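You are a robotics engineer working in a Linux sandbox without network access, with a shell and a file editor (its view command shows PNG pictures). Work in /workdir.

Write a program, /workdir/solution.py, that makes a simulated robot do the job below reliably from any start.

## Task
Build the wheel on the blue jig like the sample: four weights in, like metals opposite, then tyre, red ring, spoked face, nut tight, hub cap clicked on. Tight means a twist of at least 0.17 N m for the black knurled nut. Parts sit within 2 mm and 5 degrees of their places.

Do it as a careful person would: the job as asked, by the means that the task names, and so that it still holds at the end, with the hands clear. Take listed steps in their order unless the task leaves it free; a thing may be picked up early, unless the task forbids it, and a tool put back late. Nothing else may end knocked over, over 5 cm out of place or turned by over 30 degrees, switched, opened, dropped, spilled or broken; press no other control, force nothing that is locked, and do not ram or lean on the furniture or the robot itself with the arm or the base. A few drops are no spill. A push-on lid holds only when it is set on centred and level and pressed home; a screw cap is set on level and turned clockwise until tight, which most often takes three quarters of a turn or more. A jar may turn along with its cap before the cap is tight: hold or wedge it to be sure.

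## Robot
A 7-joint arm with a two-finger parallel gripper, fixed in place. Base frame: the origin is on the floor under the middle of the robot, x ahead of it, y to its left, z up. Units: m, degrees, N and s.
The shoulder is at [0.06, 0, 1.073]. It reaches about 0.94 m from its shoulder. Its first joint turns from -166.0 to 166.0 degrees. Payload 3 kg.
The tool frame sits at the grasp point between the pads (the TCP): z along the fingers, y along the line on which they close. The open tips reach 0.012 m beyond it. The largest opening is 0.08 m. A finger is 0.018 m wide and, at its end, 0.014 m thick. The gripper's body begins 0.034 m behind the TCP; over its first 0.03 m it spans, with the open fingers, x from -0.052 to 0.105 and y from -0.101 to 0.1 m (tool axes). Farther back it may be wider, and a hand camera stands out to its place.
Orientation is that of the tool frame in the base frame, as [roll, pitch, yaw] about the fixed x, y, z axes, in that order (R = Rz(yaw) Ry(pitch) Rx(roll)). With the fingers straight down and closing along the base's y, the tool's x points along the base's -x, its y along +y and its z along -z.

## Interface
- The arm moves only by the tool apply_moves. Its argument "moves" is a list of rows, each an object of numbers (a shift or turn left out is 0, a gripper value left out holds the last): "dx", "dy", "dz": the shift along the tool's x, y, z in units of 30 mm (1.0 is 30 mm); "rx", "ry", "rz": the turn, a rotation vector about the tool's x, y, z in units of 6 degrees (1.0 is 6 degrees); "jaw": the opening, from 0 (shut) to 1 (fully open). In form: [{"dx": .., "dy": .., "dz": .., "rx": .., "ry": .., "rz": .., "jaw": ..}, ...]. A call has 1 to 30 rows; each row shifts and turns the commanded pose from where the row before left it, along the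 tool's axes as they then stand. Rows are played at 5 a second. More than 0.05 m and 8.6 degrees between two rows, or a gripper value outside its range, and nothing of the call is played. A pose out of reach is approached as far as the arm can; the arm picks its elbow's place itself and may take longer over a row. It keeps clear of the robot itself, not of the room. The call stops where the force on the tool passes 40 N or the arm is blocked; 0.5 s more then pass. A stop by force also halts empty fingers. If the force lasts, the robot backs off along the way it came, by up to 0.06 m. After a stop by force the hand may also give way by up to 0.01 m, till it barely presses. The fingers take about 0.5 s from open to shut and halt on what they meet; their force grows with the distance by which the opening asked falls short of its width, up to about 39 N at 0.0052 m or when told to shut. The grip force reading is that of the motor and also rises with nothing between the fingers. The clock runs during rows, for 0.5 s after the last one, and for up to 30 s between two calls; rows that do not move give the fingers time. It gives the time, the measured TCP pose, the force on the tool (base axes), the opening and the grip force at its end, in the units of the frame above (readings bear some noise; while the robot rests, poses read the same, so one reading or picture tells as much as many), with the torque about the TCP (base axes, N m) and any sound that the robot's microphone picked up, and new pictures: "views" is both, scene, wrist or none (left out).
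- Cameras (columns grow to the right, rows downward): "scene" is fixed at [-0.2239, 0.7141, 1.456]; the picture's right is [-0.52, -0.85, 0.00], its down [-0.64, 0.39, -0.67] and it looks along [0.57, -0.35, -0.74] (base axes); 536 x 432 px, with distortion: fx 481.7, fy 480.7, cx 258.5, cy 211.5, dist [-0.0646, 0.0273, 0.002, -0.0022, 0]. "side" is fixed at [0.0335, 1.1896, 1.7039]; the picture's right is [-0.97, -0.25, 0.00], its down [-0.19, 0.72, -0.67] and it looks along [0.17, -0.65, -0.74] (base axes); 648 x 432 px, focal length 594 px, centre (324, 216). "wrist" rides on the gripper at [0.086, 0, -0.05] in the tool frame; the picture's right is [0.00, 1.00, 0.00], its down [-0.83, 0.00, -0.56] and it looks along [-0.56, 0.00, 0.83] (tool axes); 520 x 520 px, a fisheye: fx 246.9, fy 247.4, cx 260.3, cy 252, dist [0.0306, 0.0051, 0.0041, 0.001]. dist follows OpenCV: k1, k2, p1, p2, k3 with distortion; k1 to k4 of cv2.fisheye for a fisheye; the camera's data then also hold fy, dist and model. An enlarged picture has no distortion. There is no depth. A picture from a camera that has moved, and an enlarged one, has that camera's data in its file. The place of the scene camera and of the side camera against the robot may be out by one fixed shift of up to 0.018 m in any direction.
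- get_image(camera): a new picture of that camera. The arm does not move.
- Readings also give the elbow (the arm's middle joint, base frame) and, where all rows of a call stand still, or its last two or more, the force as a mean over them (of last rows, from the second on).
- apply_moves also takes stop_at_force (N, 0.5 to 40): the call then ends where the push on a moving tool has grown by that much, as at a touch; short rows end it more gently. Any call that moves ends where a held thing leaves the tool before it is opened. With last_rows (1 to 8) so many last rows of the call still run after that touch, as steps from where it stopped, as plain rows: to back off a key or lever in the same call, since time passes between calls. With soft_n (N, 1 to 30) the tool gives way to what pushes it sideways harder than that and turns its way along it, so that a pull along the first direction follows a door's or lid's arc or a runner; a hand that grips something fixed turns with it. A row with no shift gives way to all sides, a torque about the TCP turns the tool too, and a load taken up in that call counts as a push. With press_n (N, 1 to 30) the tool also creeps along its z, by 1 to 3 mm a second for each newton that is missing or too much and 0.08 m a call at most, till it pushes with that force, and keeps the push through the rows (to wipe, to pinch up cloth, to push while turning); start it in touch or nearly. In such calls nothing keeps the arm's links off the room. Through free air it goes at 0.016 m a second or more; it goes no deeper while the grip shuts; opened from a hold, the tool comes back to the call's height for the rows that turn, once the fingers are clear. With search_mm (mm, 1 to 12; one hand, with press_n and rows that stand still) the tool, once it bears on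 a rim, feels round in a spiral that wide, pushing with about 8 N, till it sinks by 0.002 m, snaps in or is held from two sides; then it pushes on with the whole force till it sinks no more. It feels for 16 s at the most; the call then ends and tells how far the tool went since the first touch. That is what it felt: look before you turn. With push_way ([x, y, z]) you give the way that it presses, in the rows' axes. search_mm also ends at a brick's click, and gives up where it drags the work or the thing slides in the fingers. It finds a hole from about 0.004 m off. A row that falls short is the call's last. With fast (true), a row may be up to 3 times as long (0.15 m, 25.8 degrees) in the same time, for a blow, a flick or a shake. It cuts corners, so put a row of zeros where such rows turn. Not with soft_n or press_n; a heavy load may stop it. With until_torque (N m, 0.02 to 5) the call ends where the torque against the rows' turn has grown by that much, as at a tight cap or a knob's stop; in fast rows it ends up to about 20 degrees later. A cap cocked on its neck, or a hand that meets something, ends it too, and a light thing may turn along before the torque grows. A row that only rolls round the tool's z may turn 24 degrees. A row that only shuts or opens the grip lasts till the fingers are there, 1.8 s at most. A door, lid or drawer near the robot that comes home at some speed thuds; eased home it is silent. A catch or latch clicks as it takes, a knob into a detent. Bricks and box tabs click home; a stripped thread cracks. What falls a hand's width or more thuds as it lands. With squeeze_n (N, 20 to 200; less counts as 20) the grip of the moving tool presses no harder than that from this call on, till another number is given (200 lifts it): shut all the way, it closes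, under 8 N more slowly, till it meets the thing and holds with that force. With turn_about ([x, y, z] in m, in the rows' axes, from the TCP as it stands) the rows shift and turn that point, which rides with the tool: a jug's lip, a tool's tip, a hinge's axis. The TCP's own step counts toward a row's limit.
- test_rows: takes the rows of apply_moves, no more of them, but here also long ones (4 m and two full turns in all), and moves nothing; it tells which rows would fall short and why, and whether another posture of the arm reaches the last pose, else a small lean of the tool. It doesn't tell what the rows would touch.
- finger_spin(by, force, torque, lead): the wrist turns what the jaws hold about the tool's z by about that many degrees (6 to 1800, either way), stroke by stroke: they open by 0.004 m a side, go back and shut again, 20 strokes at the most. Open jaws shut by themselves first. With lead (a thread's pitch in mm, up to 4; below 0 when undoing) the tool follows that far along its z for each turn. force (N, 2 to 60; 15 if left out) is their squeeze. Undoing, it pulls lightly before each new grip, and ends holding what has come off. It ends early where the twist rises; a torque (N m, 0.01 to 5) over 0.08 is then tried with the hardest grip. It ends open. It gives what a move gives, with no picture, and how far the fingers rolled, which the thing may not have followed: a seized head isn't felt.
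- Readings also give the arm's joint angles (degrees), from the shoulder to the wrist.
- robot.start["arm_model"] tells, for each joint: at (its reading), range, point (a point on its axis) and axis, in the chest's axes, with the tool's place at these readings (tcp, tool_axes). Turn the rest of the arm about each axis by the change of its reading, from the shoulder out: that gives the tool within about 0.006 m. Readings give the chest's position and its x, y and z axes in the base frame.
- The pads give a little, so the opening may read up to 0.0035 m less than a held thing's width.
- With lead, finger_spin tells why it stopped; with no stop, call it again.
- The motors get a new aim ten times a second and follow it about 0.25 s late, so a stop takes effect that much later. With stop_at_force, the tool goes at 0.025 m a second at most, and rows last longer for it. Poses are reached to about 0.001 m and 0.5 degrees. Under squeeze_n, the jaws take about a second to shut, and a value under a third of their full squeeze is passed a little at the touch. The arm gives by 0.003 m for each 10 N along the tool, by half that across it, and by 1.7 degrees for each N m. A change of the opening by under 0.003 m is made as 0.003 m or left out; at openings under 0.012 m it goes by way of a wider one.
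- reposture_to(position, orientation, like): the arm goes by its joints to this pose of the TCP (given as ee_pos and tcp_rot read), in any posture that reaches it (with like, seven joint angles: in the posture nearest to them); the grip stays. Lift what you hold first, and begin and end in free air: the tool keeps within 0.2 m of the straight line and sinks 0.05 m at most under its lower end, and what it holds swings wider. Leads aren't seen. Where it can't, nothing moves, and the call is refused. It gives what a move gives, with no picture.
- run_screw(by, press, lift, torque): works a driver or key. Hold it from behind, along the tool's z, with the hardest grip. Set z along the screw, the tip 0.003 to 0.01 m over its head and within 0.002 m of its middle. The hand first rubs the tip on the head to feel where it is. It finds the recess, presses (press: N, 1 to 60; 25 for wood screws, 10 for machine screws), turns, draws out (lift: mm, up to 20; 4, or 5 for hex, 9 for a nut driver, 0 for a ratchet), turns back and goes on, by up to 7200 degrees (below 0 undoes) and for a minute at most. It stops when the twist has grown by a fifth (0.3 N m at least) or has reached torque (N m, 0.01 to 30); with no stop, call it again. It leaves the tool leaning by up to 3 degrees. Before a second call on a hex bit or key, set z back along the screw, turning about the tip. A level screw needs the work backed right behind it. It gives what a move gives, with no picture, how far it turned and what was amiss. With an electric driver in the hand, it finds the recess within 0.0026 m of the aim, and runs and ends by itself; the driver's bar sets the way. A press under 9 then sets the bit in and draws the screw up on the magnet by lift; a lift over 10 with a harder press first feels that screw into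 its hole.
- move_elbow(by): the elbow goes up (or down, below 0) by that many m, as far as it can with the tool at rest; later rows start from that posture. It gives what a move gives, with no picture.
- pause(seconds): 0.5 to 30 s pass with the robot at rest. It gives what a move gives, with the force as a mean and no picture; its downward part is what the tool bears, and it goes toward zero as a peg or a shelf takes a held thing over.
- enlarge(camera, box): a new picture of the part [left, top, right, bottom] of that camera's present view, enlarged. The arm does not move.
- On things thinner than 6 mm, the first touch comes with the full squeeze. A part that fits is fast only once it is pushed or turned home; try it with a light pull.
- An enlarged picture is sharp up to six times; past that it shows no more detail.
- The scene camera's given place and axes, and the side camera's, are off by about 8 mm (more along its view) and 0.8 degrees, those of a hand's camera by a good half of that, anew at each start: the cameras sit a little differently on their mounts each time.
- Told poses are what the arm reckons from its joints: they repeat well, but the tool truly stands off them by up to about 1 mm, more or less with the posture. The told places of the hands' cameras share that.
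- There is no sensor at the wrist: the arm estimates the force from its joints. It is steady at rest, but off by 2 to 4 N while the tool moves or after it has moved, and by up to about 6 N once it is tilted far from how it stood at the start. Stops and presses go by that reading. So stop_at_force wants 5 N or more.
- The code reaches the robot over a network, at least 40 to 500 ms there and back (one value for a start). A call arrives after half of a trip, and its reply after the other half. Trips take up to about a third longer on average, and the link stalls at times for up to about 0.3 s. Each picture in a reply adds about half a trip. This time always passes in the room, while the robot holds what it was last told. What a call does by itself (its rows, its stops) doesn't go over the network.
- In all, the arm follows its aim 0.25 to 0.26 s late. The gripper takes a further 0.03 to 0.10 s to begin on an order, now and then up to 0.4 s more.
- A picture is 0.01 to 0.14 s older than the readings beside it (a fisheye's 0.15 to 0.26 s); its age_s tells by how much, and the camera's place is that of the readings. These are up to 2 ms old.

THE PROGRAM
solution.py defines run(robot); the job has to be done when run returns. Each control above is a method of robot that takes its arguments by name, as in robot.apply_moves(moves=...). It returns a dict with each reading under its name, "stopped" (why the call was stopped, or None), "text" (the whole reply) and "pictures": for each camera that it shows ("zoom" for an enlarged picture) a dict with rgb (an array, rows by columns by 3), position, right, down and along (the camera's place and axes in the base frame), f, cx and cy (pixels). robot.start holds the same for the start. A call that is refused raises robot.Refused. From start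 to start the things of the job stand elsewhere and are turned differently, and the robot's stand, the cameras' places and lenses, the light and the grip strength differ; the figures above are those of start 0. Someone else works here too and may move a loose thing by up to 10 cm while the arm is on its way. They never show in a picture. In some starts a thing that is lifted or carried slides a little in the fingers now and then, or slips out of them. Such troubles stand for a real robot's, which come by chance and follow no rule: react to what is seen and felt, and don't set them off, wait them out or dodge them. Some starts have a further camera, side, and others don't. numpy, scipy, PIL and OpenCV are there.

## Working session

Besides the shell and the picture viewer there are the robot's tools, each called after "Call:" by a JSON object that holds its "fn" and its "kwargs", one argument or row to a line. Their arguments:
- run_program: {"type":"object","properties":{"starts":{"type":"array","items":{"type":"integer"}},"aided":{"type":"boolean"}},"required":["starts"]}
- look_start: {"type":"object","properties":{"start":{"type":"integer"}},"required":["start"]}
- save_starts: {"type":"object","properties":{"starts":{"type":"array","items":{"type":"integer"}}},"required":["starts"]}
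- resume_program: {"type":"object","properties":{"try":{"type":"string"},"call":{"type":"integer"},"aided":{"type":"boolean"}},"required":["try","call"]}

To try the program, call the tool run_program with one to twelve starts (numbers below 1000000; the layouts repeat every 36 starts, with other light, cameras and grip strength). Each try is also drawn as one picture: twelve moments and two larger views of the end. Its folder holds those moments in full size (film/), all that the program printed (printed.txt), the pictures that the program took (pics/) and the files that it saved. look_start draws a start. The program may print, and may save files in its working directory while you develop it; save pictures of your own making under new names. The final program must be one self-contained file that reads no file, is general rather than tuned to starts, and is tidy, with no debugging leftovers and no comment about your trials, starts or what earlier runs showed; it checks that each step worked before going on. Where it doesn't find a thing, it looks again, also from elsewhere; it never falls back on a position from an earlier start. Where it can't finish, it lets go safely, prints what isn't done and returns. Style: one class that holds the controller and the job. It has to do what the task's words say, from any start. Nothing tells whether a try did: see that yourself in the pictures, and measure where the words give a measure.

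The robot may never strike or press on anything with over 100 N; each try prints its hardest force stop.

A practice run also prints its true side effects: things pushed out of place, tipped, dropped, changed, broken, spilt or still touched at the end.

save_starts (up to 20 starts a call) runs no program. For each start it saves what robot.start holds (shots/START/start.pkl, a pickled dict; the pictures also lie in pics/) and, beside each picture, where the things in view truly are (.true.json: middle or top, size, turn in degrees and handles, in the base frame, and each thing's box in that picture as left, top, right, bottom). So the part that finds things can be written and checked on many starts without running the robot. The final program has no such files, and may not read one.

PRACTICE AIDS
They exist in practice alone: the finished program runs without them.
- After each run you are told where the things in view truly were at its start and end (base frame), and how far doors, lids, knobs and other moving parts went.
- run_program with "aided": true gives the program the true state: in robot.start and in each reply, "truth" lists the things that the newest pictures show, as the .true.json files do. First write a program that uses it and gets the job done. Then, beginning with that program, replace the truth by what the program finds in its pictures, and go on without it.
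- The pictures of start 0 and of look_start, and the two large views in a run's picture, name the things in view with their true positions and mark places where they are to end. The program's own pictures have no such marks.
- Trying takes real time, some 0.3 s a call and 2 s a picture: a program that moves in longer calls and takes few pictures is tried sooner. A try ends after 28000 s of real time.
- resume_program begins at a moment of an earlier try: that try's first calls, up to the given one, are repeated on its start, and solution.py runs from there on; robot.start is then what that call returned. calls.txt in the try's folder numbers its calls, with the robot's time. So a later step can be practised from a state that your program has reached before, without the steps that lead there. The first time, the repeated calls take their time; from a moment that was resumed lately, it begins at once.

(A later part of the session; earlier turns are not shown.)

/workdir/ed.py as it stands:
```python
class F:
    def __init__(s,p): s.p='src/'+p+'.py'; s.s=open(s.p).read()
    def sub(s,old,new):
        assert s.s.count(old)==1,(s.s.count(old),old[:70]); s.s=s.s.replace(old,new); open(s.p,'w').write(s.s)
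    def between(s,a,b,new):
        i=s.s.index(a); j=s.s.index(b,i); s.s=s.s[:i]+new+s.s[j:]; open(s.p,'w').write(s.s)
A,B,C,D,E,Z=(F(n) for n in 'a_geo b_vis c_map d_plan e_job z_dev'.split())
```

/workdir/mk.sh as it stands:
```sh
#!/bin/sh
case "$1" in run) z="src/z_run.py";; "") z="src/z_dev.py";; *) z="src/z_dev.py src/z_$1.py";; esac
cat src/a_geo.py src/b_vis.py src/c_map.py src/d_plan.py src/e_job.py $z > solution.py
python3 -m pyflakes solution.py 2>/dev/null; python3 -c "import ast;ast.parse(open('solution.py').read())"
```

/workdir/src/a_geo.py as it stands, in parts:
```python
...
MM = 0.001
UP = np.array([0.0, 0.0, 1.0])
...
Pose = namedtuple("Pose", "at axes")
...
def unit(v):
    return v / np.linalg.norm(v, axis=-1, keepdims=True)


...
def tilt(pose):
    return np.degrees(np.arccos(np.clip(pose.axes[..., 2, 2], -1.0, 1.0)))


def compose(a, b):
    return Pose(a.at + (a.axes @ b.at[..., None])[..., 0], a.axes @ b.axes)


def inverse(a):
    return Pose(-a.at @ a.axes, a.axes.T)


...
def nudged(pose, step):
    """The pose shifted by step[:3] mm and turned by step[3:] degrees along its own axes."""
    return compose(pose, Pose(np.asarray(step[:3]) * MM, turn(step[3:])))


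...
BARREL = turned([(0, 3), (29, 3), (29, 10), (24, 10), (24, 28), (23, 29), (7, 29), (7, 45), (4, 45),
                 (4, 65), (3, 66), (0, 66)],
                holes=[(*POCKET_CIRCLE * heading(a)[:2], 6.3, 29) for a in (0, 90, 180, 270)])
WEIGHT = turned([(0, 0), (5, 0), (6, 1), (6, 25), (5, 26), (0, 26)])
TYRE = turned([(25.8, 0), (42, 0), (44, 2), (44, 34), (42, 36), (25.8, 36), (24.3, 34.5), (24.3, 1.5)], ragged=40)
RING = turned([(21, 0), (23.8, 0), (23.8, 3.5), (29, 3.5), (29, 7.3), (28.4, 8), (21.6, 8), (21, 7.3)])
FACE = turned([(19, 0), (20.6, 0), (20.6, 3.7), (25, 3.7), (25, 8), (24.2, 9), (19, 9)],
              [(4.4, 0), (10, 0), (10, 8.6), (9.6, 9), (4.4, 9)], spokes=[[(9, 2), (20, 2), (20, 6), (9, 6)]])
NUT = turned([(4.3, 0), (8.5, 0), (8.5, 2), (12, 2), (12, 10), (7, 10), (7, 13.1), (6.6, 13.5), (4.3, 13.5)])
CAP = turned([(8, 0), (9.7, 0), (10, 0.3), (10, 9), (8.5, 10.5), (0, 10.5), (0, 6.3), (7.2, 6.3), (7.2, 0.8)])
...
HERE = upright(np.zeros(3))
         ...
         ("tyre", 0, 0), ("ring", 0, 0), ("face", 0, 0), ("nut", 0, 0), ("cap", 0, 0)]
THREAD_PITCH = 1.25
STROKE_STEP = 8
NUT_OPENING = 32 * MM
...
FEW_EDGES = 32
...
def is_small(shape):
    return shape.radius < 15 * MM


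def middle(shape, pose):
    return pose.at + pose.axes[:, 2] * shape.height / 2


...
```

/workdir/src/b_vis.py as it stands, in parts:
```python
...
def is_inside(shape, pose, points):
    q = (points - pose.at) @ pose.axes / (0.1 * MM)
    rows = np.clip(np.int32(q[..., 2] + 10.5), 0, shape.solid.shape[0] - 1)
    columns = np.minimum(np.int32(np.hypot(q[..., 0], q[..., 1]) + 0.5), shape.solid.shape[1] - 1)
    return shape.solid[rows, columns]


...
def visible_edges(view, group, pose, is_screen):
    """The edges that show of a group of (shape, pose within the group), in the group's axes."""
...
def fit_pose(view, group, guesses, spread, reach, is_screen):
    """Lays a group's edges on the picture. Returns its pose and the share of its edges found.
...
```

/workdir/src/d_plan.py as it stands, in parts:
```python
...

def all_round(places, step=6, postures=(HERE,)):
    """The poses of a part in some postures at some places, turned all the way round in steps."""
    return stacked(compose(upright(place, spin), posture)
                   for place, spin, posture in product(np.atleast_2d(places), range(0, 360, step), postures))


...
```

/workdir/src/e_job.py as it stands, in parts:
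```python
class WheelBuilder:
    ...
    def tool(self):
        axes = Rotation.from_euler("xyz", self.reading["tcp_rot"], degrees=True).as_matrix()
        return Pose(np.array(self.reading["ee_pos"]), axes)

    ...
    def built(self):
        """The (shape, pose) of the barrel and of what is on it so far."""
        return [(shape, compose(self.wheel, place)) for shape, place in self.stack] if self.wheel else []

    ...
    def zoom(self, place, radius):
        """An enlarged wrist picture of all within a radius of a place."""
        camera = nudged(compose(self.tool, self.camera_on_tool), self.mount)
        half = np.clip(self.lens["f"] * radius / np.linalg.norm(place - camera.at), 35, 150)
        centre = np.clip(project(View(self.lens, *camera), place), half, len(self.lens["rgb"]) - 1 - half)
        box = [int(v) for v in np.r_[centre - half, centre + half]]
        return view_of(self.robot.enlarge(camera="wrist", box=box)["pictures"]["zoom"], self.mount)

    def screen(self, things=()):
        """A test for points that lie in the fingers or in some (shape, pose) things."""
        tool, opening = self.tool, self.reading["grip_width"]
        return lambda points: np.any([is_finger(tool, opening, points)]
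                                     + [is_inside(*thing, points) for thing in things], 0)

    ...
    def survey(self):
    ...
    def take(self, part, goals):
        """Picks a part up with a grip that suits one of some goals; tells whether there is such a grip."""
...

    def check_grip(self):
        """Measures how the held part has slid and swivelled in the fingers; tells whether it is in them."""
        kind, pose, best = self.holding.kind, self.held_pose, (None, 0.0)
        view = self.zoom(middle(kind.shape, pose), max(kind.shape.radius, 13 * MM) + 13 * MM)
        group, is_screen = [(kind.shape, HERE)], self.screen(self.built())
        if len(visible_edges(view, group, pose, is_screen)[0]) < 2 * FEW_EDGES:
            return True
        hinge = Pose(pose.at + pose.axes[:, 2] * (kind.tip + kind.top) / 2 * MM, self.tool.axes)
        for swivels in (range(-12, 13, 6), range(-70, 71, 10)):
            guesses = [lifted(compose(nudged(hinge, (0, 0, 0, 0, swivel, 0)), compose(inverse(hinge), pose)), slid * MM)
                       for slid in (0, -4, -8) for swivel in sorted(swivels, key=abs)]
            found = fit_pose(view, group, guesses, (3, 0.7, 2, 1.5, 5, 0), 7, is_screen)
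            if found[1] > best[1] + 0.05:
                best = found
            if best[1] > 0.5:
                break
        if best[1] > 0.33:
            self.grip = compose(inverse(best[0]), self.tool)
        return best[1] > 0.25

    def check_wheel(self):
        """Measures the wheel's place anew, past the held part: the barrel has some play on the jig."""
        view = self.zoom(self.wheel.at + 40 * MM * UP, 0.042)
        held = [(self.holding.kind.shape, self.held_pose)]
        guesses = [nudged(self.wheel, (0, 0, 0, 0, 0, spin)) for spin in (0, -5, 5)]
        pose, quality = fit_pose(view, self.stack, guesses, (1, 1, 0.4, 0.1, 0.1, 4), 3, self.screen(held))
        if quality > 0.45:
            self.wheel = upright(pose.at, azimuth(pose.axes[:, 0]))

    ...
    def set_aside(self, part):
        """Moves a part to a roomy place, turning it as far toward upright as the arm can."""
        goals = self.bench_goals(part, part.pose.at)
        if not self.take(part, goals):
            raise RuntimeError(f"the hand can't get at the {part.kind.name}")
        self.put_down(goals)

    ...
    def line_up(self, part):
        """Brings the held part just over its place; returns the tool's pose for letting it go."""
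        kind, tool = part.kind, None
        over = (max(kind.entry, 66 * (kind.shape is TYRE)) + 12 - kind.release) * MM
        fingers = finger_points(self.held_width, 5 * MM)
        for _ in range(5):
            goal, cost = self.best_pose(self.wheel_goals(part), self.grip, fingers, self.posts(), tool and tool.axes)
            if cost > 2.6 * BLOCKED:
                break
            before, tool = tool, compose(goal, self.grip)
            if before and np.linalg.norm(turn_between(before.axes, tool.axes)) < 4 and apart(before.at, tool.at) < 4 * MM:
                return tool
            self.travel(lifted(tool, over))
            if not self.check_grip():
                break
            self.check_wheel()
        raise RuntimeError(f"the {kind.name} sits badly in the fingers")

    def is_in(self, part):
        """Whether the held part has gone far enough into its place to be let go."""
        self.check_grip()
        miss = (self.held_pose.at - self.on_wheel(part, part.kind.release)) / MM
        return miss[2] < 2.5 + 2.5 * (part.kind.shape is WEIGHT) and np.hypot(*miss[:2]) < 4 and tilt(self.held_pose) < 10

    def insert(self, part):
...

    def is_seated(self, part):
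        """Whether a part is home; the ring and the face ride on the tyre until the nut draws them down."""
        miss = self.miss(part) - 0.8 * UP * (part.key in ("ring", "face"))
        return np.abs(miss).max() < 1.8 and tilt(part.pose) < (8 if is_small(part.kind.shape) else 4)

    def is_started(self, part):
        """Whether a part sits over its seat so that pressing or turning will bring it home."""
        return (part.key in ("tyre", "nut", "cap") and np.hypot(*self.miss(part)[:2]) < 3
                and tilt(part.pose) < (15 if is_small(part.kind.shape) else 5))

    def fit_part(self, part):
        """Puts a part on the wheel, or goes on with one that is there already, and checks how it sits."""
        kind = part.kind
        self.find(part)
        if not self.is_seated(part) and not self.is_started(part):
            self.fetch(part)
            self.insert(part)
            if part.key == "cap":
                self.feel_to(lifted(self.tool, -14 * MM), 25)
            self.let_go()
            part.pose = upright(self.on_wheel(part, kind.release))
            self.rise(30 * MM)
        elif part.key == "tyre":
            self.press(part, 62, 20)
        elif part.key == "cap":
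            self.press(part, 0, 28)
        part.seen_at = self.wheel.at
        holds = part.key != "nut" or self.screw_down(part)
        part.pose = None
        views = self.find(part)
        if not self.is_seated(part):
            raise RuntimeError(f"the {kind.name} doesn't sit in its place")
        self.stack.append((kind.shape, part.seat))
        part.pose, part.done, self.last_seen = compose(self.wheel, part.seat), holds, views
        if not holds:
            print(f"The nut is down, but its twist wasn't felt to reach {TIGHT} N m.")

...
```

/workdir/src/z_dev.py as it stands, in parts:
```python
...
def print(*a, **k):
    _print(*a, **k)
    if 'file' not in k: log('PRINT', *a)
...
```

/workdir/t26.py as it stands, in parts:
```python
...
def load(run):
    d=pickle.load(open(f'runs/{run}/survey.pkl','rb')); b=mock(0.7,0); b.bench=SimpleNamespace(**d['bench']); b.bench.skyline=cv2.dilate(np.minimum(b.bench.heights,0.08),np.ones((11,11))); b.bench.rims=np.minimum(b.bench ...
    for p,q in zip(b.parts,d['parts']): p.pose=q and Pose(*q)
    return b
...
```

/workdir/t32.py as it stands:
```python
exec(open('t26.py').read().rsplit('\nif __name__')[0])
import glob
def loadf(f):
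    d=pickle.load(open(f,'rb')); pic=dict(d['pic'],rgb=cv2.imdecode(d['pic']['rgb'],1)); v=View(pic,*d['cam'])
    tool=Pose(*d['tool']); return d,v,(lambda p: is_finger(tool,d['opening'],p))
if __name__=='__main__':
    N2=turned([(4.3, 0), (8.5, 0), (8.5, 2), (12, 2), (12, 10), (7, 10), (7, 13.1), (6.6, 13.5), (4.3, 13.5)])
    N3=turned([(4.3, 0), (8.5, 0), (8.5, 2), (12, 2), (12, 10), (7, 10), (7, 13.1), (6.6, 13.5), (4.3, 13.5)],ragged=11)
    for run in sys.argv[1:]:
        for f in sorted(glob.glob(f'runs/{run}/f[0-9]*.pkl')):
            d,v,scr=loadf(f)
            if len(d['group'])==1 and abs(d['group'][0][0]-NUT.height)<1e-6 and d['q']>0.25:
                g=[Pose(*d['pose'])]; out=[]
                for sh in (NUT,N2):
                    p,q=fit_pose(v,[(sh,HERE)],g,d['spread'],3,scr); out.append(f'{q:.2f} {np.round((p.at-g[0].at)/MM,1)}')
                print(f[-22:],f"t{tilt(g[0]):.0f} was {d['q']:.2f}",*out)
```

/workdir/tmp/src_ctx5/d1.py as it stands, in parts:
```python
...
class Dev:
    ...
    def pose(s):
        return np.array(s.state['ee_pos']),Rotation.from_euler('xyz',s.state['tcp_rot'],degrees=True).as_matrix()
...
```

```bash
cd /workdir && python3 - <<'E'
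from ed import *
E.between('''    def is_seated(self, part):''','''    def fit_part(self, part):''','''    def is_seated(self, part):
        """Whether a part is home; those that are only laid in are drawn down by the nut in the end."""
        miss = self.miss(part)
        return (np.hypot(*miss[:2]) < 2.5 and -3 < miss[2] < (1.8 if part.key in DRIVEN_HOME else 2.7)
                and tilt(part.pose) < (8 if is_small(part.kind.shape) else 4))

    def is_started(self, part):
        """Whether a part sits over its seat so that pressing or turning will bring it home."""
        return (part.key in DRIVEN_HOME and np.hypot(*self.miss(part)[:2]) < 3
                and tilt(part.pose) < (15 if is_small(part.kind.shape) else 5))

''')
A.sub('THREAD_PITCH = 1.25\n','DRIVEN_HOME = ("tyre", "nut", "cap")\nTHREAD_PITCH = 1.25\n')
E.sub('''        if not self.take(part, goals):
            raise RuntimeError(f"the hand can't get at''','''        if not self.take(part, goals):
            part.pose = None
            raise RuntimeError(f"the hand can't get at''')
E.sub('''        over = (max(kind.entry, 66 * (kind.shape is TYRE)) + 12 - kind.release) * MM
''','''        over = BARREL.height + (13 - kind.release) * MM
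''')
E.sub('''        hinge = Pose(pose.at + pose.axes[:, 2] * (kind.tip + kind.top) / 2 * MM, self.tool.axes)
''','''        hinge = Pose(pose.at + pose.axes[:, 2] * (kind.tip + kind.top) / 2 * MM, self.tool.axes)
        # A weight is too slim to tell its distance by its size.
        spread = (0.2 if kind.shape is WEIGHT else 3, 0.7, 2, 1.5, 5, 0)
''')
E.sub('guesses, (3, 0.7, 2, 1.5, 5, 0), 7, is_screen)','guesses, spread, 7, is_screen)')
E.sub('''        return miss[2] < 2.5 + 2.5 * (part.kind.shape is WEIGHT) and np.hypot(*miss[:2]) < 4 and tilt(self.held_pose) < 10
''','''        tipped = part.kind.shape is WEIGHT and tilt(self.held_pose) > 4
        return miss[2] < (5 if tipped else 3) and np.hypot(*miss[:2]) < 4 and tilt(self.held_pose) < 10
''')
E
sh mk.sh; cat t36.py | head -20; cat > t40.py <<'E'
exec(open('t32.py').read().split("if __name__")[0])
for f in sorted(glob.glob('runs/034_*/f[0-9]*.pkl')):
    d,v,scr=loadf(f)
    if len(d['group'])==1 and abs(d['group'][0][0]-WEIGHT.height)<1e-6 and tuple(d['spread'])[:2]==(3,0.7):
        g=[Pose(*x) for x in d['guesses']]; old=compose(inverse(g[0]),Pose(*d['pose']))
        if np.linalg.norm(old.at)<1.2*MM: continue
        sv=pickle.load(open(f.rsplit('/',1)[0]+'/survey.pkl','rb')); w=Pose(*sv['wheel'])
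        s2=lambda p: scr(p)|is_inside(BARREL,w,p)
        p,q=fit_pose(v,[(WEIGHT,HERE)],g,(0.2,.7,2,1.5,5,0),7,s2); n=compose(inverse(g[0]),p)
        print(f[9:],'z',round((g[0].at[2]-w.at[2])/MM),np.round(old.at/MM,1),round(d['q'],2),'->',np.round(n.at/MM,1),round(tilt(n),1),round(q,2))
E
python3 t40.py
```

```text
exec(open('t32.py').read().rsplit('\nif __name__')[0])
def draw(v,shape,pose,scr):
    p,w=visible_edges(v,[(shape,HERE)],pose,scr); im=v.picture['rgb'][...,::-1].copy()
    px,nn=edge_pixels(v,pose,p,w); o,s=snap(slopes(v.picture['rgb'],1.0),px,nn,1.5)
    for u,oo,ss in zip(px,o,s): cv2.circle(im,tuple(np.int32(u*16)),16,(0,255,0) if ss>0.4 and abs(oo)<1.2 else (255,0,255),-1,cv2.LINE_AA,4)
    return im
if __name__=='__main__':
    b=load('027_start118'); ims=[]
    T2=turned([(25.8, 0), (42, 0), (44, 2), (44, 34), (42, 36), (25.8, 36), (24.3, 34.5), (24.3, 1.5)], ragged=43)
    T3=turned([(25.8, 0), (42, 0), (44, 2), (44, 34), (42, 36), (25.8, 36), (24.3, 34.5), (24.3, 1.5)])
    fs=[f for f in sorted(glob.glob('runs/027_start118/f[0-9]*.pkl')) if (lambda d: len(d['guesses'])>20 and d['group'][0][0]==TYRE.height and len(d['group'])==1 and d['reach']==12)(pickle.load(open(f,'rb')))]
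    print(fs)
    for f in fs[:1]:
        d,v,scr0=loadf(f); bar=(BARREL,b.wheel); scr=lambda p: scr0(p)|is_inside(*bar,p)
        for sh in (TYRE,T2,T3):
          for reach in (12,30):
            t=time.time(); p,q=fit_pose(v,[(sh,HERE)],[Pose(*g) for g in d['guesses']],d['spread'],reach,scr)
            print(f[-8:],reach,round(q,2),np.round((middle(sh,p)-b.wheel.at)/MM,1),round(tilt(p)),round(time.time()-t,1)); ims.append(draw(v,sh,p,scr))
    mont(ims,'tmp/m.png',3,420)Traceback (most recent call last):
  File "/workdir/t40.py", line 1, in <module>
    exec(open('t32.py').read().split("if __name__")[0])
    ~~~~^^^^^^^^^^^^^^^^^^^^^^^^^^^^^^^^^^^^^^^^^^^^^^^
  File "<string>", line 1
    exec(open('t26.py').read().rsplit('\n
                                      ^
SyntaxError: unterminated string literal (detected at line 1)
```

```bash
cd /workdir && sed -i "1s/.*/exec(open('t32.py').read().rsplit('\\\\nif __name__',1)[0])/" t40.py && python3 t40.py
```

```text
start121/f041.pkl z 42 [-1.5 -0.8 -0. ] 0.76 -> [-0.1 -0.9  0.6] 1.4 0.63
start123/f038.pkl z 40 [-4.2 -0.2 -1.7] 0.53 -> [-0.  -0.6  0.4] 0.4 0.55
start123/f082.pkl z 31 [ 1.   0.7 -0.8] 0.9 -> [ 2.2  0.3 -0.9] 3.1 0.92
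start123/f085.pkl z 41 [-2.9 -0.2 -1.5] 0.59 -> [-0.  -0.5 -0.2] 0.6 0.51
start144/f040.pkl z 41 [1.2 0.3 0.1] 0.68 -> [1.5 0.3 0.3] 0.0 0.67
start145/f042.pkl z 40 [-0.4  0.1 -3.7] 0.7 -> [-0.1  0.1 -3.5] 0.1 0.7
start146/f035.pkl z 41 [ 1.5 -0.8 -0.3] 0.57 -> [ 0.1 -0.9 -1. ] 1.1 0.55
start146/f040.pkl z 41 [ 2.4 -0.9 -0.1] 0.63 -> [ 1.9 -0.9 -0.6] 0.3 0.63
start147/f024.pkl z 41 [-1.2  0.8 -0.3] 0.59 -> [-0.1  0.7  1. ] 0.5 0.48
start147/f026.pkl z 22 [-2.1 -0.1 -1.4] 0.61 -> [ 0.   0.1 -0.2] 0.7 0.6
start148/f026.pkl z 22 [-2.5  0.8 -1.3] 0.58 -> [-1.9  0.8 -1.1] 1.1 0.57
start148/f030.pkl z 41 [-3.   0.9 -1.3] 0.57 -> [-0.1  0.5  0.2] 0.5 0.54
start151/f028.pkl z 23 [-2.3  0.8 -1.5] 0.64 -> [-2.   0.8 -1.3] 1.7 0.63
start151/f037.pkl z 40 [-1.3 -0.8  0.2] 0.58 -> [-0.1 -0.8  0.6] 1.6 0.55
```

```bash
cd /workdir && python3 - <<'E'
from ed import *
E.between('''    def check_grip(self):''','''    def check_wheel(self):''','''    def check_grip(self):
        """Measures how the held part has slid and swivelled in the fingers; tells whether it is in them."""
        shape, pose, best = self.holding.kind.shape, self.held_pose, (None, 0.0)
        view = self.zoom(middle(shape, pose), max(shape.radius, 13 * MM) + 13 * MM)
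        hinge, is_screen = hinge_of(self.tool, pose), self.screen(self.built())
        on_hinge = compose(inverse(hinge), pose)
        if len(visible_edges(view, [(shape, on_hinge)], hinge, is_screen)[0]) < 2 * FEW_EDGES:
            return True
        # A weight is too slim to tell its distance by its size.
        spread = (0.2 if shape is WEIGHT else 3, 0.7, 2, 1.5, 5, 0)
        for swivels in (range(-12, 13, 6), range(-70, 71, 10)):
            guesses = [nudged(hinge, (0, 0, slid, 0, swivel, 0))
                       for slid in (0, -4, -8) for swivel in sorted(swivels, key=abs)]
            found = fit_pose(view, [(shape, on_hinge)], guesses, spread, 7, is_screen)
            if found[1] > best[1] + 0.05:
                best = found
            if best[1] > 0.5:
                break
        if best[1] > 0.33:
            self.grip = compose(inverse(compose(best[0], on_hinge)), self.tool)
        return best[1] > 0.25

''')
D.sub('''def all_round(places''','''def hinge_of(tool, pose):
    """Where a held part's axis passes the pads: it swivels about this pose's y and slides along its z."""
    axis, closing = pose.axes[:, 2], tool.axes[:, 1]
    along = (tool.at + 7 * MM * tool.axes[:, 2] - pose.at) @ axis
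    up = unit(UP - closing[2] * closing)
    return Pose(pose.at + along * axis, np.stack([np.cross(closing, up), closing, up], 1))


def all_round(places''')
E
sh mk.sh; cat > t40.py <<'E'
exec(open('t32.py').read().rsplit('\nif __name__',1)[0])
SH={s.height:s for s in (WEIGHT,TYRE,RING,FACE,NUT,CAP)}; big=0; N=0
for f in sorted(glob.glob('runs/034_*/f[0-9]*.pkl')):
    d,v,scr=loadf(f)
    if len(d['group'])==1 and tuple(d['spread'])[:2]==(3,0.7) and len(d['guesses'])<20:
        sh=SH[d['group'][0][0]]
        g=[Pose(*x) for x in d['guesses']]; old=compose(inverse(g[0]),Pose(*d['pose']))
        sv=pickle.load(open(f.rsplit('/',1)[0]+'/survey.pkl','rb')); w=Pose(*sv['wheel'])
        s2=lambda p: scr(p)|is_inside(BARREL,w,p)
        h=hinge_of(Pose(*d['tool']),g[0]); on=compose(inverse(h),g[0])
        gs=[nudged(h,(0,0,s,0,sw,0)) for s in (0,-4,-8) for sw in sorted(range(-12,13,6),key=abs)]
        p,q=fit_pose(v,[(sh,on)],gs,(0.2 if sh is WEIGHT else 3,.7,2,1.5,5,0),7,s2); n=compose(inverse(g[0]),compose(p,on)); N+=1
        if np.linalg.norm(n.at-old.at)>1.2*MM or np.linalg.norm(n.at)>1.6*MM:
            print(f[14:],round(sh.height/MM),'z',round((g[0].at[2]-w.at[2])/MM),np.round(old.at/MM,1),round(d['q'],2),'->',np.round(n.at/MM,1),round(tilt(n),1),round(q,2))
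print(N)
E
python3 t40.py
```

```text
121/f041.pkl 26 z 42 [-1.5 -0.8 -0. ] 0.76 -> [ 0.  -0.9  0.7] 1.4 0.62
121/f046.pkl 36 z 79 [3.1 1.2 0.2] 0.63 -> [3.2 1.4 0.1] 0.6 0.63
121/f048.pkl 36 z 20 [-0.  -0.   0.2] 0.53 -> [-1.1  0.8 -0.8] 1.5 0.57
121/f052.pkl 8 z 58 [ 0.4 -0.2 -3. ] 0.75 -> [ 0.4 -0.2 -3.1] 0.2 0.75
123/f038.pkl 26 z 40 [-4.2 -0.2 -1.7] 0.53 -> [ 0.  -0.6  0.5] 0.4 0.55
123/f085.pkl 26 z 41 [-2.9 -0.2 -1.5] 0.59 -> [ 0.1 -0.6 -0.1] 0.5 0.51
123/f096.pkl 36 z 77 [ 2.   1.1 -0.2] 0.53 -> [ 2.   1.2 -0.2] 0.7 0.53
123/f103.pkl 8 z 57 [-1.7  0.5 -1.2] 0.73 -> [-1.5  0.5 -1. ] 0.3 0.73
123/f109.pkl 9 z 78 [-1.1  0.6 -1.2] 0.75 -> [-1.   0.6 -1.1] 0.2 0.75
144/f040.pkl 26 z 41 [1.2 0.3 0.1] 0.68 -> [ 0.2  0.3 -1. ] 1.4 0.56
144/f046.pkl 36 z 79 [ 2.2 -0.1  0.3] 0.56 -> [ 2.2 -0.1  0.3] 0.8 0.56
145/f042.pkl 26 z 40 [-0.4  0.1 -3.7] 0.7 -> [-0.4  0.1 -3.7] 0.1 0.71
145/f050.pkl 36 z 20 [-1.1  0.3 -3. ] 0.41 -> [-1.   0.3 -2.9] 1.7 0.41
146/f035.pkl 26 z 41 [ 1.5 -0.8 -0.3] 0.57 -> [-0.4 -0.9 -1.3] 1.3 0.55
146/f040.pkl 26 z 41 [ 2.4 -0.9 -0.1] 0.63 -> [ 0.5 -0.7 -2.1] 2.0 0.49
147/f026.pkl 26 z 22 [-2.1 -0.1 -1.4] 0.61 -> [-0.2  0.1 -0.3] 0.7 0.62
147/f035.pkl 26 z 40 [-0.8 -0.3  0.3] 0.61 -> [0.2 0.1 0.8] 0.9 0.59
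147/f053.pkl 36 z 77 [3.2 1.3 0.6] 0.55 -> [3.2 1.4 0.6] 1.2 0.55
148/f026.pkl 26 z 22 [-2.5  0.8 -1.3] 0.58 -> [-0.1  0.9 -0.1] 1.2 0.6
148/f030.pkl 26 z 41 [-3.   0.9 -1.3] 0.57 -> [0.1 0.5 0.3] 0.5 0.54
148/f046.pkl 36 z 78 [ 1.   1.3 -0.1] 0.54 -> [ 1.   1.4 -0.1] 0.6 0.53
151/f028.pkl 26 z 23 [-2.3  0.8 -1.5] 0.64 -> [-0.2  0.8 -0.3] 0.4 0.61
151/f037.pkl 26 z 40 [-1.3 -0.8  0.2] 0.58 -> [ 0.  -0.8  0.6] 1.6 0.54
151/f051.pkl 36 z 78 [ 1.2  1.3 -0.5] 0.57 -> [ 1.3  1.3 -0.6] 0.4 0.57
127
```

Call:
{"fn": "run_program", "kwargs": {
  "starts": [125,127,128,129,130,131,133],
  "aided": true
}}

```text
start 125: the program ran to its end; ended at 440 s after 319 calls; force stops 0; side effects: none; picture: runs/035_start125/film.png
truly, at the start (base frame, m): brass wheel weight middle [0.08, 0.714, 0.763], turned 104.0 degrees; brass wheel weight middle [0.261, 0.786, 0.763], turned -19.0 degrees; steel wheel weight middle [0.043, 0.613, 0.763], turned 36.0 degrees; steel wheel weight middle [0.082, 0.551, 0.763], turned -7.0 degrees; knobbly crawler tyre middle [0.267, 0.635, 0.768], turned 0.0 degrees; red bead ring middle [0.156, 0.597, 0.754], turned 7.0 degrees; spoked wheel face middle [0.143, 0.713, 0.754], turned 75.0 degrees; black knurled nut middle [0.234, 0.553, 0.757], turned 91.0 degrees; yellow hub cap middle [0.216, 0.713, 0.755], turned 25.0 degrees
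truly, at the end (base frame, m): brass wheel weight middle [0.379, 0.721, 0.794], turned 76.0 degrees; brass wheel weight middle [0.411, 0.72, 0.794], turned -43.0 degrees; steel wheel weight middle [0.395, 0.704, 0.794], turned -72.0 degrees; steel wheel weight middle [0.395, 0.736, 0.794], turned 53.0 degrees; knobbly crawler tyre middle [0.395, 0.72, 0.794], turned -8.0 degrees; red bead ring middle [0.395, 0.72, 0.812], turned 46.0 degrees; spoked wheel face middle [0.395, 0.72, 0.816], turned 39.0 degrees; black knurled nut middle [0.395, 0.72, 0.827], turned 7.0 degrees; yellow hub cap middle [0.395, 0.72, 0.836], turned 82.0 degrees; grey rim barrel middle [0.395, 0.72, 0.799], turned -1.0 degrees; wooden weight block middle [0.258, 0.759, 0.756], turned 0.0 degrees; sample sign middle [0.56, 0.675, 0.763], turned 0.0 degrees; finished sample wheel middle [0.56, 0.77, 0.788], turned 0.0 degrees; steel parts dish middle [0.28, 0.885, 0.771], turned 0.0 degrees; parts scale tare button middle [0.555, 0.884, 0.769], slid to -0.0 (shut 0.0, open 0.002); parts scale middle [0.5, 0.97, 0.759], turned 0.0 degrees
truly, parts that move: brake knob turns from -120 (shut) to 120 (open) degrees: -0 at the start, -0 to -0 on the way, -0 at the end; throttle rate knob turns from -120 (shut) to 120 (open) degrees: -0 at the start, -0 to -0 on the way, -0 at the end; steering rate knob turns from -120 (shut) to 120 (open) degrees: -0 at the start, -0 to -0 on the way, -0 at the end; parts scale tare button slides from 0 (shut) to 2 (open) mm: -0 at the start, -0 to -0 on the way, -0 at the end
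Trying again: the hand met something beside the hub cap
The wheel is built.

start 127: the program ran to its end; ended at 429 s after 300 calls; force stops 0; side effects: none; picture: runs/035_start127/film.png
truly, at the start (base frame, m): brass wheel weight middle [0.239, 0.709, 0.763], turned -12.0 degrees; brass wheel weight middle [0.115, 0.63, 0.763], turned -136.0 degrees; steel wheel weight middle [0.334, 0.495, 0.763], turned 60.0 degrees; steel wheel weight middle [0.184, 0.588, 0.763], turned -141.0 degrees; knobbly crawler tyre middle [0.384, 0.616, 0.768], turned -3.0 degrees; red bead ring middle [0.267, 0.544, 0.754], turned 118.0 degrees; spoked wheel face middle [0.273, 0.632, 0.754], turned 172.0 degrees; black knurled nut middle [0.516, 0.557, 0.757], turned -154.0 degrees; yellow hub cap middle [0.655, 0.551, 0.755], turned -65.0 degrees; wooden weight block middle [0.357, 0.708, 0.756], turned 0.0 degrees
truly, at the end (base frame, m): brass wheel weight middle [0.511, 0.67, 0.794], turned -22.0 degrees; brass wheel weight middle [0.48, 0.67, 0.794], turned -155.0 degrees; steel wheel weight middle [0.495, 0.686, 0.794], turned -31.0 degrees; steel wheel weight middle [0.495, 0.654, 0.794], turned 117.0 degrees; knobbly crawler tyre middle [0.495, 0.67, 0.794], turned -13.0 degrees; red bead ring middle [0.494, 0.67, 0.812], turned 120.0 degrees; spoked wheel face middle [0.495, 0.67, 0.816], turned 50.0 degrees; black knurled nut middle [0.495, 0.67, 0.827], turned 164.0 degrees; yellow hub cap middle [0.495, 0.67, 0.836], turned -73.0 degrees; grey rim barrel middle [0.495, 0.67, 0.799], turned 0.0 degrees; wooden weight block middle [0.357, 0.708, 0.756], turned 0.0 degrees; sample sign middle [0.66, 0.625, 0.763], turned 0.0 degrees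; finished sample wheel middle [0.66, 0.72, 0.788], turned 0.0 degrees; steel parts dish middle [0.38, 0.835, 0.771], turned 0.0 degrees; parts scale tare button middle [0.655, 0.834, 0.769], slid to -0.0 (shut 0.0, open 0.002); parts scale middle [0.6, 0.92, 0.759], turned 0.0 degrees
truly, parts that move: brake knob turns from -120 (shut) to 120 (open) degrees: -0 at the start, -0 to -0 on the way, -0 at the end; throttle rate knob turns from -120 (shut) to 120 (open) degrees: -0 at the start, -0 to -0 on the way, -0 at the end; steering rate knob turns from -120 (shut) to 120 (open) degrees: -0 at the start, -0 to -0 on the way, -0 at the end; parts scale tare button slides from 0 (shut) to 2 (open) mm: -0 at the start, -0 to -0 on the way, -0 at the end
The wheel is built.

start 128: the program ran to its end; ended at 661 s after 426 calls; force stops 0; side effects: none; picture: runs/035_start128/film.png
truly, at the start (base frame, m): brass wheel weight middle [0.444, 0.61, 0.763], turned 69.0 degrees; brass wheel weight middle [0.343, 0.448, 0.763], turned 77.0 degrees; steel wheel weight middle [0.404, 0.439, 0.763], turned -25.0 degrees; steel wheel weight middle [0.325, 0.593, 0.763], turned -25.0 degrees; knobbly crawler tyre middle [0.41, 0.523, 0.768], turned -4.0 degrees; red bead ring middle [0.252, 0.564, 0.754], turned -1.0 degrees; spoked wheel face middle [0.267, 0.636, 0.754], turned -7.0 degrees; black knurled nut middle [0.297, 0.466, 0.757], turned -62.0 degrees; yellow hub cap middle [0.632, 0.564, 0.755], turned 122.0 degrees; grey rim barrel middle [0.545, 0.62, 0.799], turned 0.0 degrees
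truly, at the end (base frame, m): brass wheel weight middle [0.561, 0.62, 0.794], turned 74.0 degrees; brass wheel weight middle [0.529, 0.62, 0.794], turned 76.0 degrees; steel wheel weight middle [0.545, 0.636, 0.794], turned 25.0 degrees; steel wheel weight middle [0.545, 0.604, 0.794], turned -123.0 degrees; knobbly crawler tyre middle [0.546, 0.62, 0.794], turned -4.0 degrees; red bead ring middle [0.546, 0.62, 0.812], turned -32.0 degrees; spoked wheel face middle [0.546, 0.62, 0.816], turned -29.0 degrees; black knurled nut middle [0.545, 0.62, 0.827], turned -152.0 degrees; yellow hub cap middle [0.545, 0.62, 0.836], turned 155.0 degrees; grey rim barrel middle [0.545, 0.62, 0.799], turned 0.0 degrees; wooden weight block middle [0.407, 0.658, 0.756], turned 0.0 degrees; sample sign middle [0.71, 0.575, 0.763], turned 0.0 degrees; finished sample wheel middle [0.71, 0.67, 0.788], turned 0.0 degrees; steel parts dish middle [0.43, 0.785, 0.771], turned 0.0 degrees; parts scale tare button middle [0.705, 0.784, 0.769], slid to -0.0 (shut 0.0, open 0.002); fresh cell middle [0.248, 0.75, 0.759], turned 0.0 degrees
truly, parts that move: brake knob turns from -120 (shut) to 120 (open) degrees: -0 at the start, -0 to -0 on the way, -0 at the end; throttle rate knob turns from -120 (shut) to 120 (open) degrees: -0 at the start, -0 to -0 on the way, -0 at the end; top amber parts case right latch turns from 0 (shut) to 90 (open) degrees: -0 at the start, -0 to -0 on the way, -0 at the end; middle amber parts case right latch turns from 0 (shut) to 90 (open) degrees: -0 at the start, -0 to -0 on the way, -0 at the end; parts scale tare button slides from 0 (shut) to 2 (open) mm: -0 at the start, -0 to -0 on the way, -0 at the end
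Trying again: the steel weight slipped out of the fingers
Trying again: no grip takes the steel weight to the wheel
The wheel is built.

start 129: the program ran to its end; ended at 765 s after 477 calls; force stops 1, the hardest at 40 N; side effects: none; picture: runs/035_start129/film.png
truly, at the start (base frame, m): brass wheel weight middle [0.207, 0.568, 0.763], turned -10.0 degrees; brass wheel weight middle [0.114, 0.632, 0.763], turned 2.0 degrees; steel wheel weight middle [0.141, 0.732, 0.763], turned 58.0 degrees; steel wheel weight middle [0.183, 0.599, 0.763], turned 50.0 degrees; knobbly crawler tyre middle [0.299, 0.588, 0.768], turned 47.0 degrees; red bead ring middle [0.041, 0.656, 0.754], turned 153.0 degrees; spoked wheel face middle [0.184, 0.678, 0.754], turned -178.0 degrees; black knurled nut middle [0.083, 0.741, 0.757], turned 103.0 degrees; yellow hub cap middle [0.481, 0.717, 0.755], turned 16.0 degrees; grey rim barrel middle [0.395, 0.72, 0.799], turned 0.0 degrees; wooden weight block middle [0.257, 0.758, 0.756], turned 0.0 degrees; sample sign middle [0.56, 0.675, 0.763], turned 0.0 degrees
truly, at the end (base frame, m): brass wheel weight middle [0.411, 0.72, 0.794], turned -18.0 degrees; brass wheel weight middle [0.379, 0.72, 0.794], turned -15.0 degrees; steel wheel weight middle [0.395, 0.704, 0.794], turned -44.0 degrees; steel wheel weight middle [0.395, 0.736, 0.794], turned 115.0 degrees; knobbly crawler tyre middle [0.395, 0.721, 0.794], turned 111.0 degrees; red bead ring middle [0.394, 0.721, 0.812], turned 178.0 degrees; spoked wheel face middle [0.394, 0.721, 0.816], turned 156.0 degrees; black knurled nut middle [0.395, 0.72, 0.827], turned -14.0 degrees; yellow hub cap middle [0.496, 0.765, 0.755], turned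 147.0 degrees; grey rim barrel middle [0.395, 0.72, 0.799], turned 0.0 degrees; finished sample wheel middle [0.562, 0.769, 0.788], turned 4.0 degrees; sample sign middle [0.56, 0.675, 0.763], turned 0.0 degrees; parts scale tare button middle [0.555, 0.884, 0.769], slid to -0.0 (shut 0.0, open 0.002); wooden weight block middle [0.257, 0.758, 0.756], turned 0.0 degrees; parts scale middle [0.5, 0.97, 0.759], turned 0.0 degrees; steel parts dish middle [0.28, 0.885, 0.771], turned 0.0 degrees
truly, parts that move: brake knob turns from -120 (shut) to 120 (open) degrees: -0 at the start, -0 to -0 on the way, -0 at the end; steering rate knob turns from -120 (shut) to 120 (open) degrees: -0 at the start, -0 to -0 on the way, -0 at the end; throttle rate knob turns from -120 (shut) to 120 (open) degrees: -0 at the start, -0 to -0 on the way, -0 at the end; parts scale tare button slides from 0 (shut) to 2 (open) mm: -0 at the start, -0 to -0 on the way, -0 at the end
Trying again: the steel weight slipped out of the fingers
Trying again: the tyre slipped out of the fingers
Trying again: the red ring slipped out of the fingers
Trying again: the hand met something beside the hub cap
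Trying again: the hand met something beside the hub cap
Trying again: the hand met something beside the hub cap
Trying again: the fingers didn't close on the hub cap
Trying again: the fingers didn't close on the hub cap
Giving up: the hand can't get at the hub cap
Not done: hub cap

start 130: the program ran to its end; ended at 12 s after 8 calls; force stops 0; side effects: none; picture: runs/035_start130/film.png
truly, at the start (base frame, m): brass wheel weight middle [0.225, 0.712, 0.763], turned 81.0 degrees; brass wheel weight middle [0.138, 0.668, 0.763], turned -169.0 degrees; steel wheel weight middle [0.15, 0.59, 0.763], turned 118.0 degrees; steel wheel weight middle [0.078, 0.629, 0.763], turned 110.0 degrees; knobbly crawler tyre middle [0.243, 0.6, 0.768], turned 11.0 degrees; red bead ring middle [0.098, 0.744, 0.754], turned 112.0 degrees; spoked wheel face middle [0.008, 0.695, 0.754], turned -94.0 degrees; black knurled nut middle [0.453, 0.584, 0.757], turned 42.0 degrees; yellow hub cap middle [0.375, 0.595, 0.755], turned 13.0 degrees
truly, at the end (base frame, m): brass wheel weight middle [0.225, 0.712, 0.763], turned 81.0 degrees; brass wheel weight middle [0.138, 0.668, 0.763], turned -169.0 degrees; steel wheel weight middle [0.15, 0.59, 0.763], turned 118.0 degrees; steel wheel weight middle [0.078, 0.629, 0.763], turned 110.0 degrees; knobbly crawler tyre middle [0.243, 0.6, 0.768], turned 11.0 degrees; red bead ring middle [0.098, 0.744, 0.754], turned 112.0 degrees; spoked wheel face middle [0.008, 0.695, 0.754], turned -94.0 degrees; black knurled nut middle [0.453, 0.584, 0.757], turned 42.0 degrees; yellow hub cap middle [0.375, 0.595, 0.755], turned 13.0 degrees; brake knob middle [-0.224, 0.866, 0.909], turned to -0.0 degrees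 (shut -120.0, open 120.0); steering rate knob middle [-0.243, 0.878, 0.919], turned to -0.0 degrees (shut -120.0, open 120.0); fresh cell middle [0.041, 0.85, 0.759], turned 0.0 degrees; throttle rate knob middle [-0.233, 0.894, 0.919], turned to -0.0 degrees (shut -120.0, open 120.0); fresh cell middle [0.06, 0.85, 0.759], turned 0.0 degrees; cell tray middle [0.07, 0.85, 0.759], turned 0.0 degrees; fresh cell middle [0.079, 0.85, 0.759], turned 0.0 degrees
truly, parts that move: brake knob turns from -120 (shut) to 120 (open) degrees: -0 at the start, -0 to -0 on the way, -0 at the end; steering rate knob turns from -120 (shut) to 120 (open) degrees: -0 at the start, -0 to -0 on the way, -0 at the end; throttle rate knob turns from -120 (shut) to 120 (open) degrees: -0 at the start, -0 to -0 on the way, -0 at the end
Trying again: the arm didn't get where it was sent
Trying again: the arm didn't get where it was sent
Giving up: the arm didn't get where it was sent
Not done: brass weight, brass weight, steel weight, steel weight, tyre, red ring, spoked face, nut, hub cap

start 131: the program ran to its end; ended at 468 s after 325 calls; force stops 0; side effects: none; picture: runs/035_start131/film.png
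truly, at the start (base frame, m): brass wheel weight middle [0.128, 0.605, 0.763], turned 108.0 degrees; brass wheel weight middle [0.298, 0.664, 0.763], turned -63.0 degrees; steel wheel weight middle [0.332, 0.512, 0.763], turned 73.0 degrees; steel wheel weight middle [0.299, 0.49, 0.763], turned 143.0 degrees; knobbly crawler tyre middle [0.317, 0.585, 0.768], turned 0.0 degrees; red bead ring middle [0.161, 0.493, 0.754], turned 180.0 degrees; spoked wheel face middle [0.214, 0.586, 0.754], turned 0.0 degrees; black knurled nut middle [0.454, 0.583, 0.757], turned 172.0 degrees; yellow hub cap middle [0.421, 0.507, 0.755], turned 154.0 degrees
truly, at the end (base frame, m): brass wheel weight middle [0.429, 0.67, 0.794], turned 92.0 degrees; brass wheel weight middle [0.46, 0.669, 0.794], turned -112.0 degrees; steel wheel weight middle [0.446, 0.686, 0.794], turned 43.0 degrees; steel wheel weight middle [0.445, 0.654, 0.794], turned 47.0 degrees; knobbly crawler tyre middle [0.445, 0.67, 0.794], turned -9.0 degrees; red bead ring middle [0.445, 0.67, 0.812], turned 161.0 degrees; spoked wheel face middle [0.445, 0.67, 0.816], turned -9.0 degrees; black knurled nut middle [0.445, 0.67, 0.827], turned 54.0 degrees; yellow hub cap middle [0.445, 0.67, 0.836], turned 164.0 degrees; grey rim barrel middle [0.445, 0.67, 0.799], turned -1.0 degrees; wooden weight block middle [0.307, 0.708, 0.756], turned 0.0 degrees; sample sign middle [0.61, 0.625, 0.763], turned 0.0 degrees; finished sample wheel middle [0.61, 0.72, 0.788], turned 0.0 degrees; steel parts dish middle [0.33, 0.835, 0.771], turned 0.0 degrees; parts scale tare button middle [0.605, 0.834, 0.769], slid to -0.0 (shut 0.0, open 0.002); parts scale middle [0.55, 0.92, 0.759], turned 0.0 degrees
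truly, parts that move: brake knob turns from -120 (shut) to 120 (open) degrees: -0 at the start, -0 to -0 on the way, -0 at the end; parts scale tare button slides from 0 (shut) to 2 (open) mm: -0 at the start, -0 to -0 on the way, -0 at the end
Trying again: the spoked face slipped out of the fingers
The wheel is built.

start 133: the program ran to its end; ended at 529 s after 297 calls; force stops 0; side effects: none; picture: runs/035_start133/film.png
truly, at the start (base frame, m): brass wheel weight middle [0.139, 0.512, 0.763], turned 28.0 degrees; brass wheel weight middle [0.208, 0.643, 0.763], turned -78.0 degrees; steel wheel weight middle [0.238, 0.471, 0.763], turned 2.0 degrees; steel wheel weight middle [0.173, 0.456, 0.763], turned 30.0 degrees; knobbly crawler tyre middle [0.329, 0.506, 0.768], turned 59.0 degrees; red bead ring middle [0.114, 0.657, 0.754], turned 0.0 degrees; spoked wheel face middle [0.199, 0.525, 0.754], turned -89.0 degrees; black knurled nut middle [0.53, 0.465, 0.757], turned 109.0 degrees; yellow hub cap middle [0.594, 0.459, 0.755], turned 33.0 degrees; fresh cell middle [0.091, 0.75, 0.759], turned 0.0 degrees; fresh cell middle [0.11, 0.75, 0.759], turned 0.0 degrees; fresh cell middle [0.129, 0.75, 0.759], turned 0.0 degrees; cell tray middle [0.12, 0.75, 0.759], turned 0.0 degrees; fresh cell middle [0.148, 0.75, 0.759], turned 0.0 degrees; transmitter middle [-0.22, 0.805, 0.846], turned -31.0 degrees; steering wheel middle [-0.225, 0.846, 0.902], turned to -0.0 degrees (shut 0.0, open 35.0)
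truly, at the end (base frame, m): brass wheel weight middle [0.429, 0.62, 0.794], turned 6.0 degrees; brass wheel weight middle [0.461, 0.62, 0.794], turned -89.0 degrees; steel wheel weight middle [0.445, 0.636, 0.794], turned -99.0 degrees; steel wheel weight middle [0.445, 0.605, 0.794], turned -71.0 degrees; knobbly crawler tyre middle [0.445, 0.62, 0.794], turned 58.0 degrees; red bead ring middle [0.446, 0.62, 0.812], turned -43.0 degrees; spoked wheel face middle [0.446, 0.62, 0.816], turned -108.0 degrees; black knurled nut middle [0.445, 0.62, 0.827], turned 48.0 degrees; yellow hub cap middle [0.445, 0.62, 0.836], turned 49.0 degrees; grey rim barrel middle [0.445, 0.62, 0.799], turned 0.0 degrees; wooden weight block middle [0.307, 0.658, 0.756], turned 0.0 degrees; sample sign middle [0.61, 0.575, 0.763], turned 0.0 degrees; finished sample wheel middle [0.61, 0.67, 0.788], turned 0.0 degrees; steel parts dish middle [0.33, 0.785, 0.771], turned 0.0 degrees; parts scale tare button middle [0.605, 0.784, 0.769], slid to -0.0 (shut 0.0, open 0.002); parts scale middle [0.55, 0.87, 0.759], turned 0.0 degrees
truly, parts that move: steering wheel turns from 0 (shut) to 35 (open) degrees: -0 at the start, -0 to -0 on the way, -0 at the end; top amber parts case right latch turns from 0 (shut) to 90 (open) degrees: -0 at the start, -0 to -0 on the way, -0 at the end; middle amber parts case right latch turns from 0 (shut) to 90 (open) degrees: -0 at the start, -0 to -0 on the way, -0 at the end; parts scale tare button slides from 0 (shut) to 2 (open) mm: -0 at the start, -0 to -0 on the way, -0 at the end
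The wheel is built.
```

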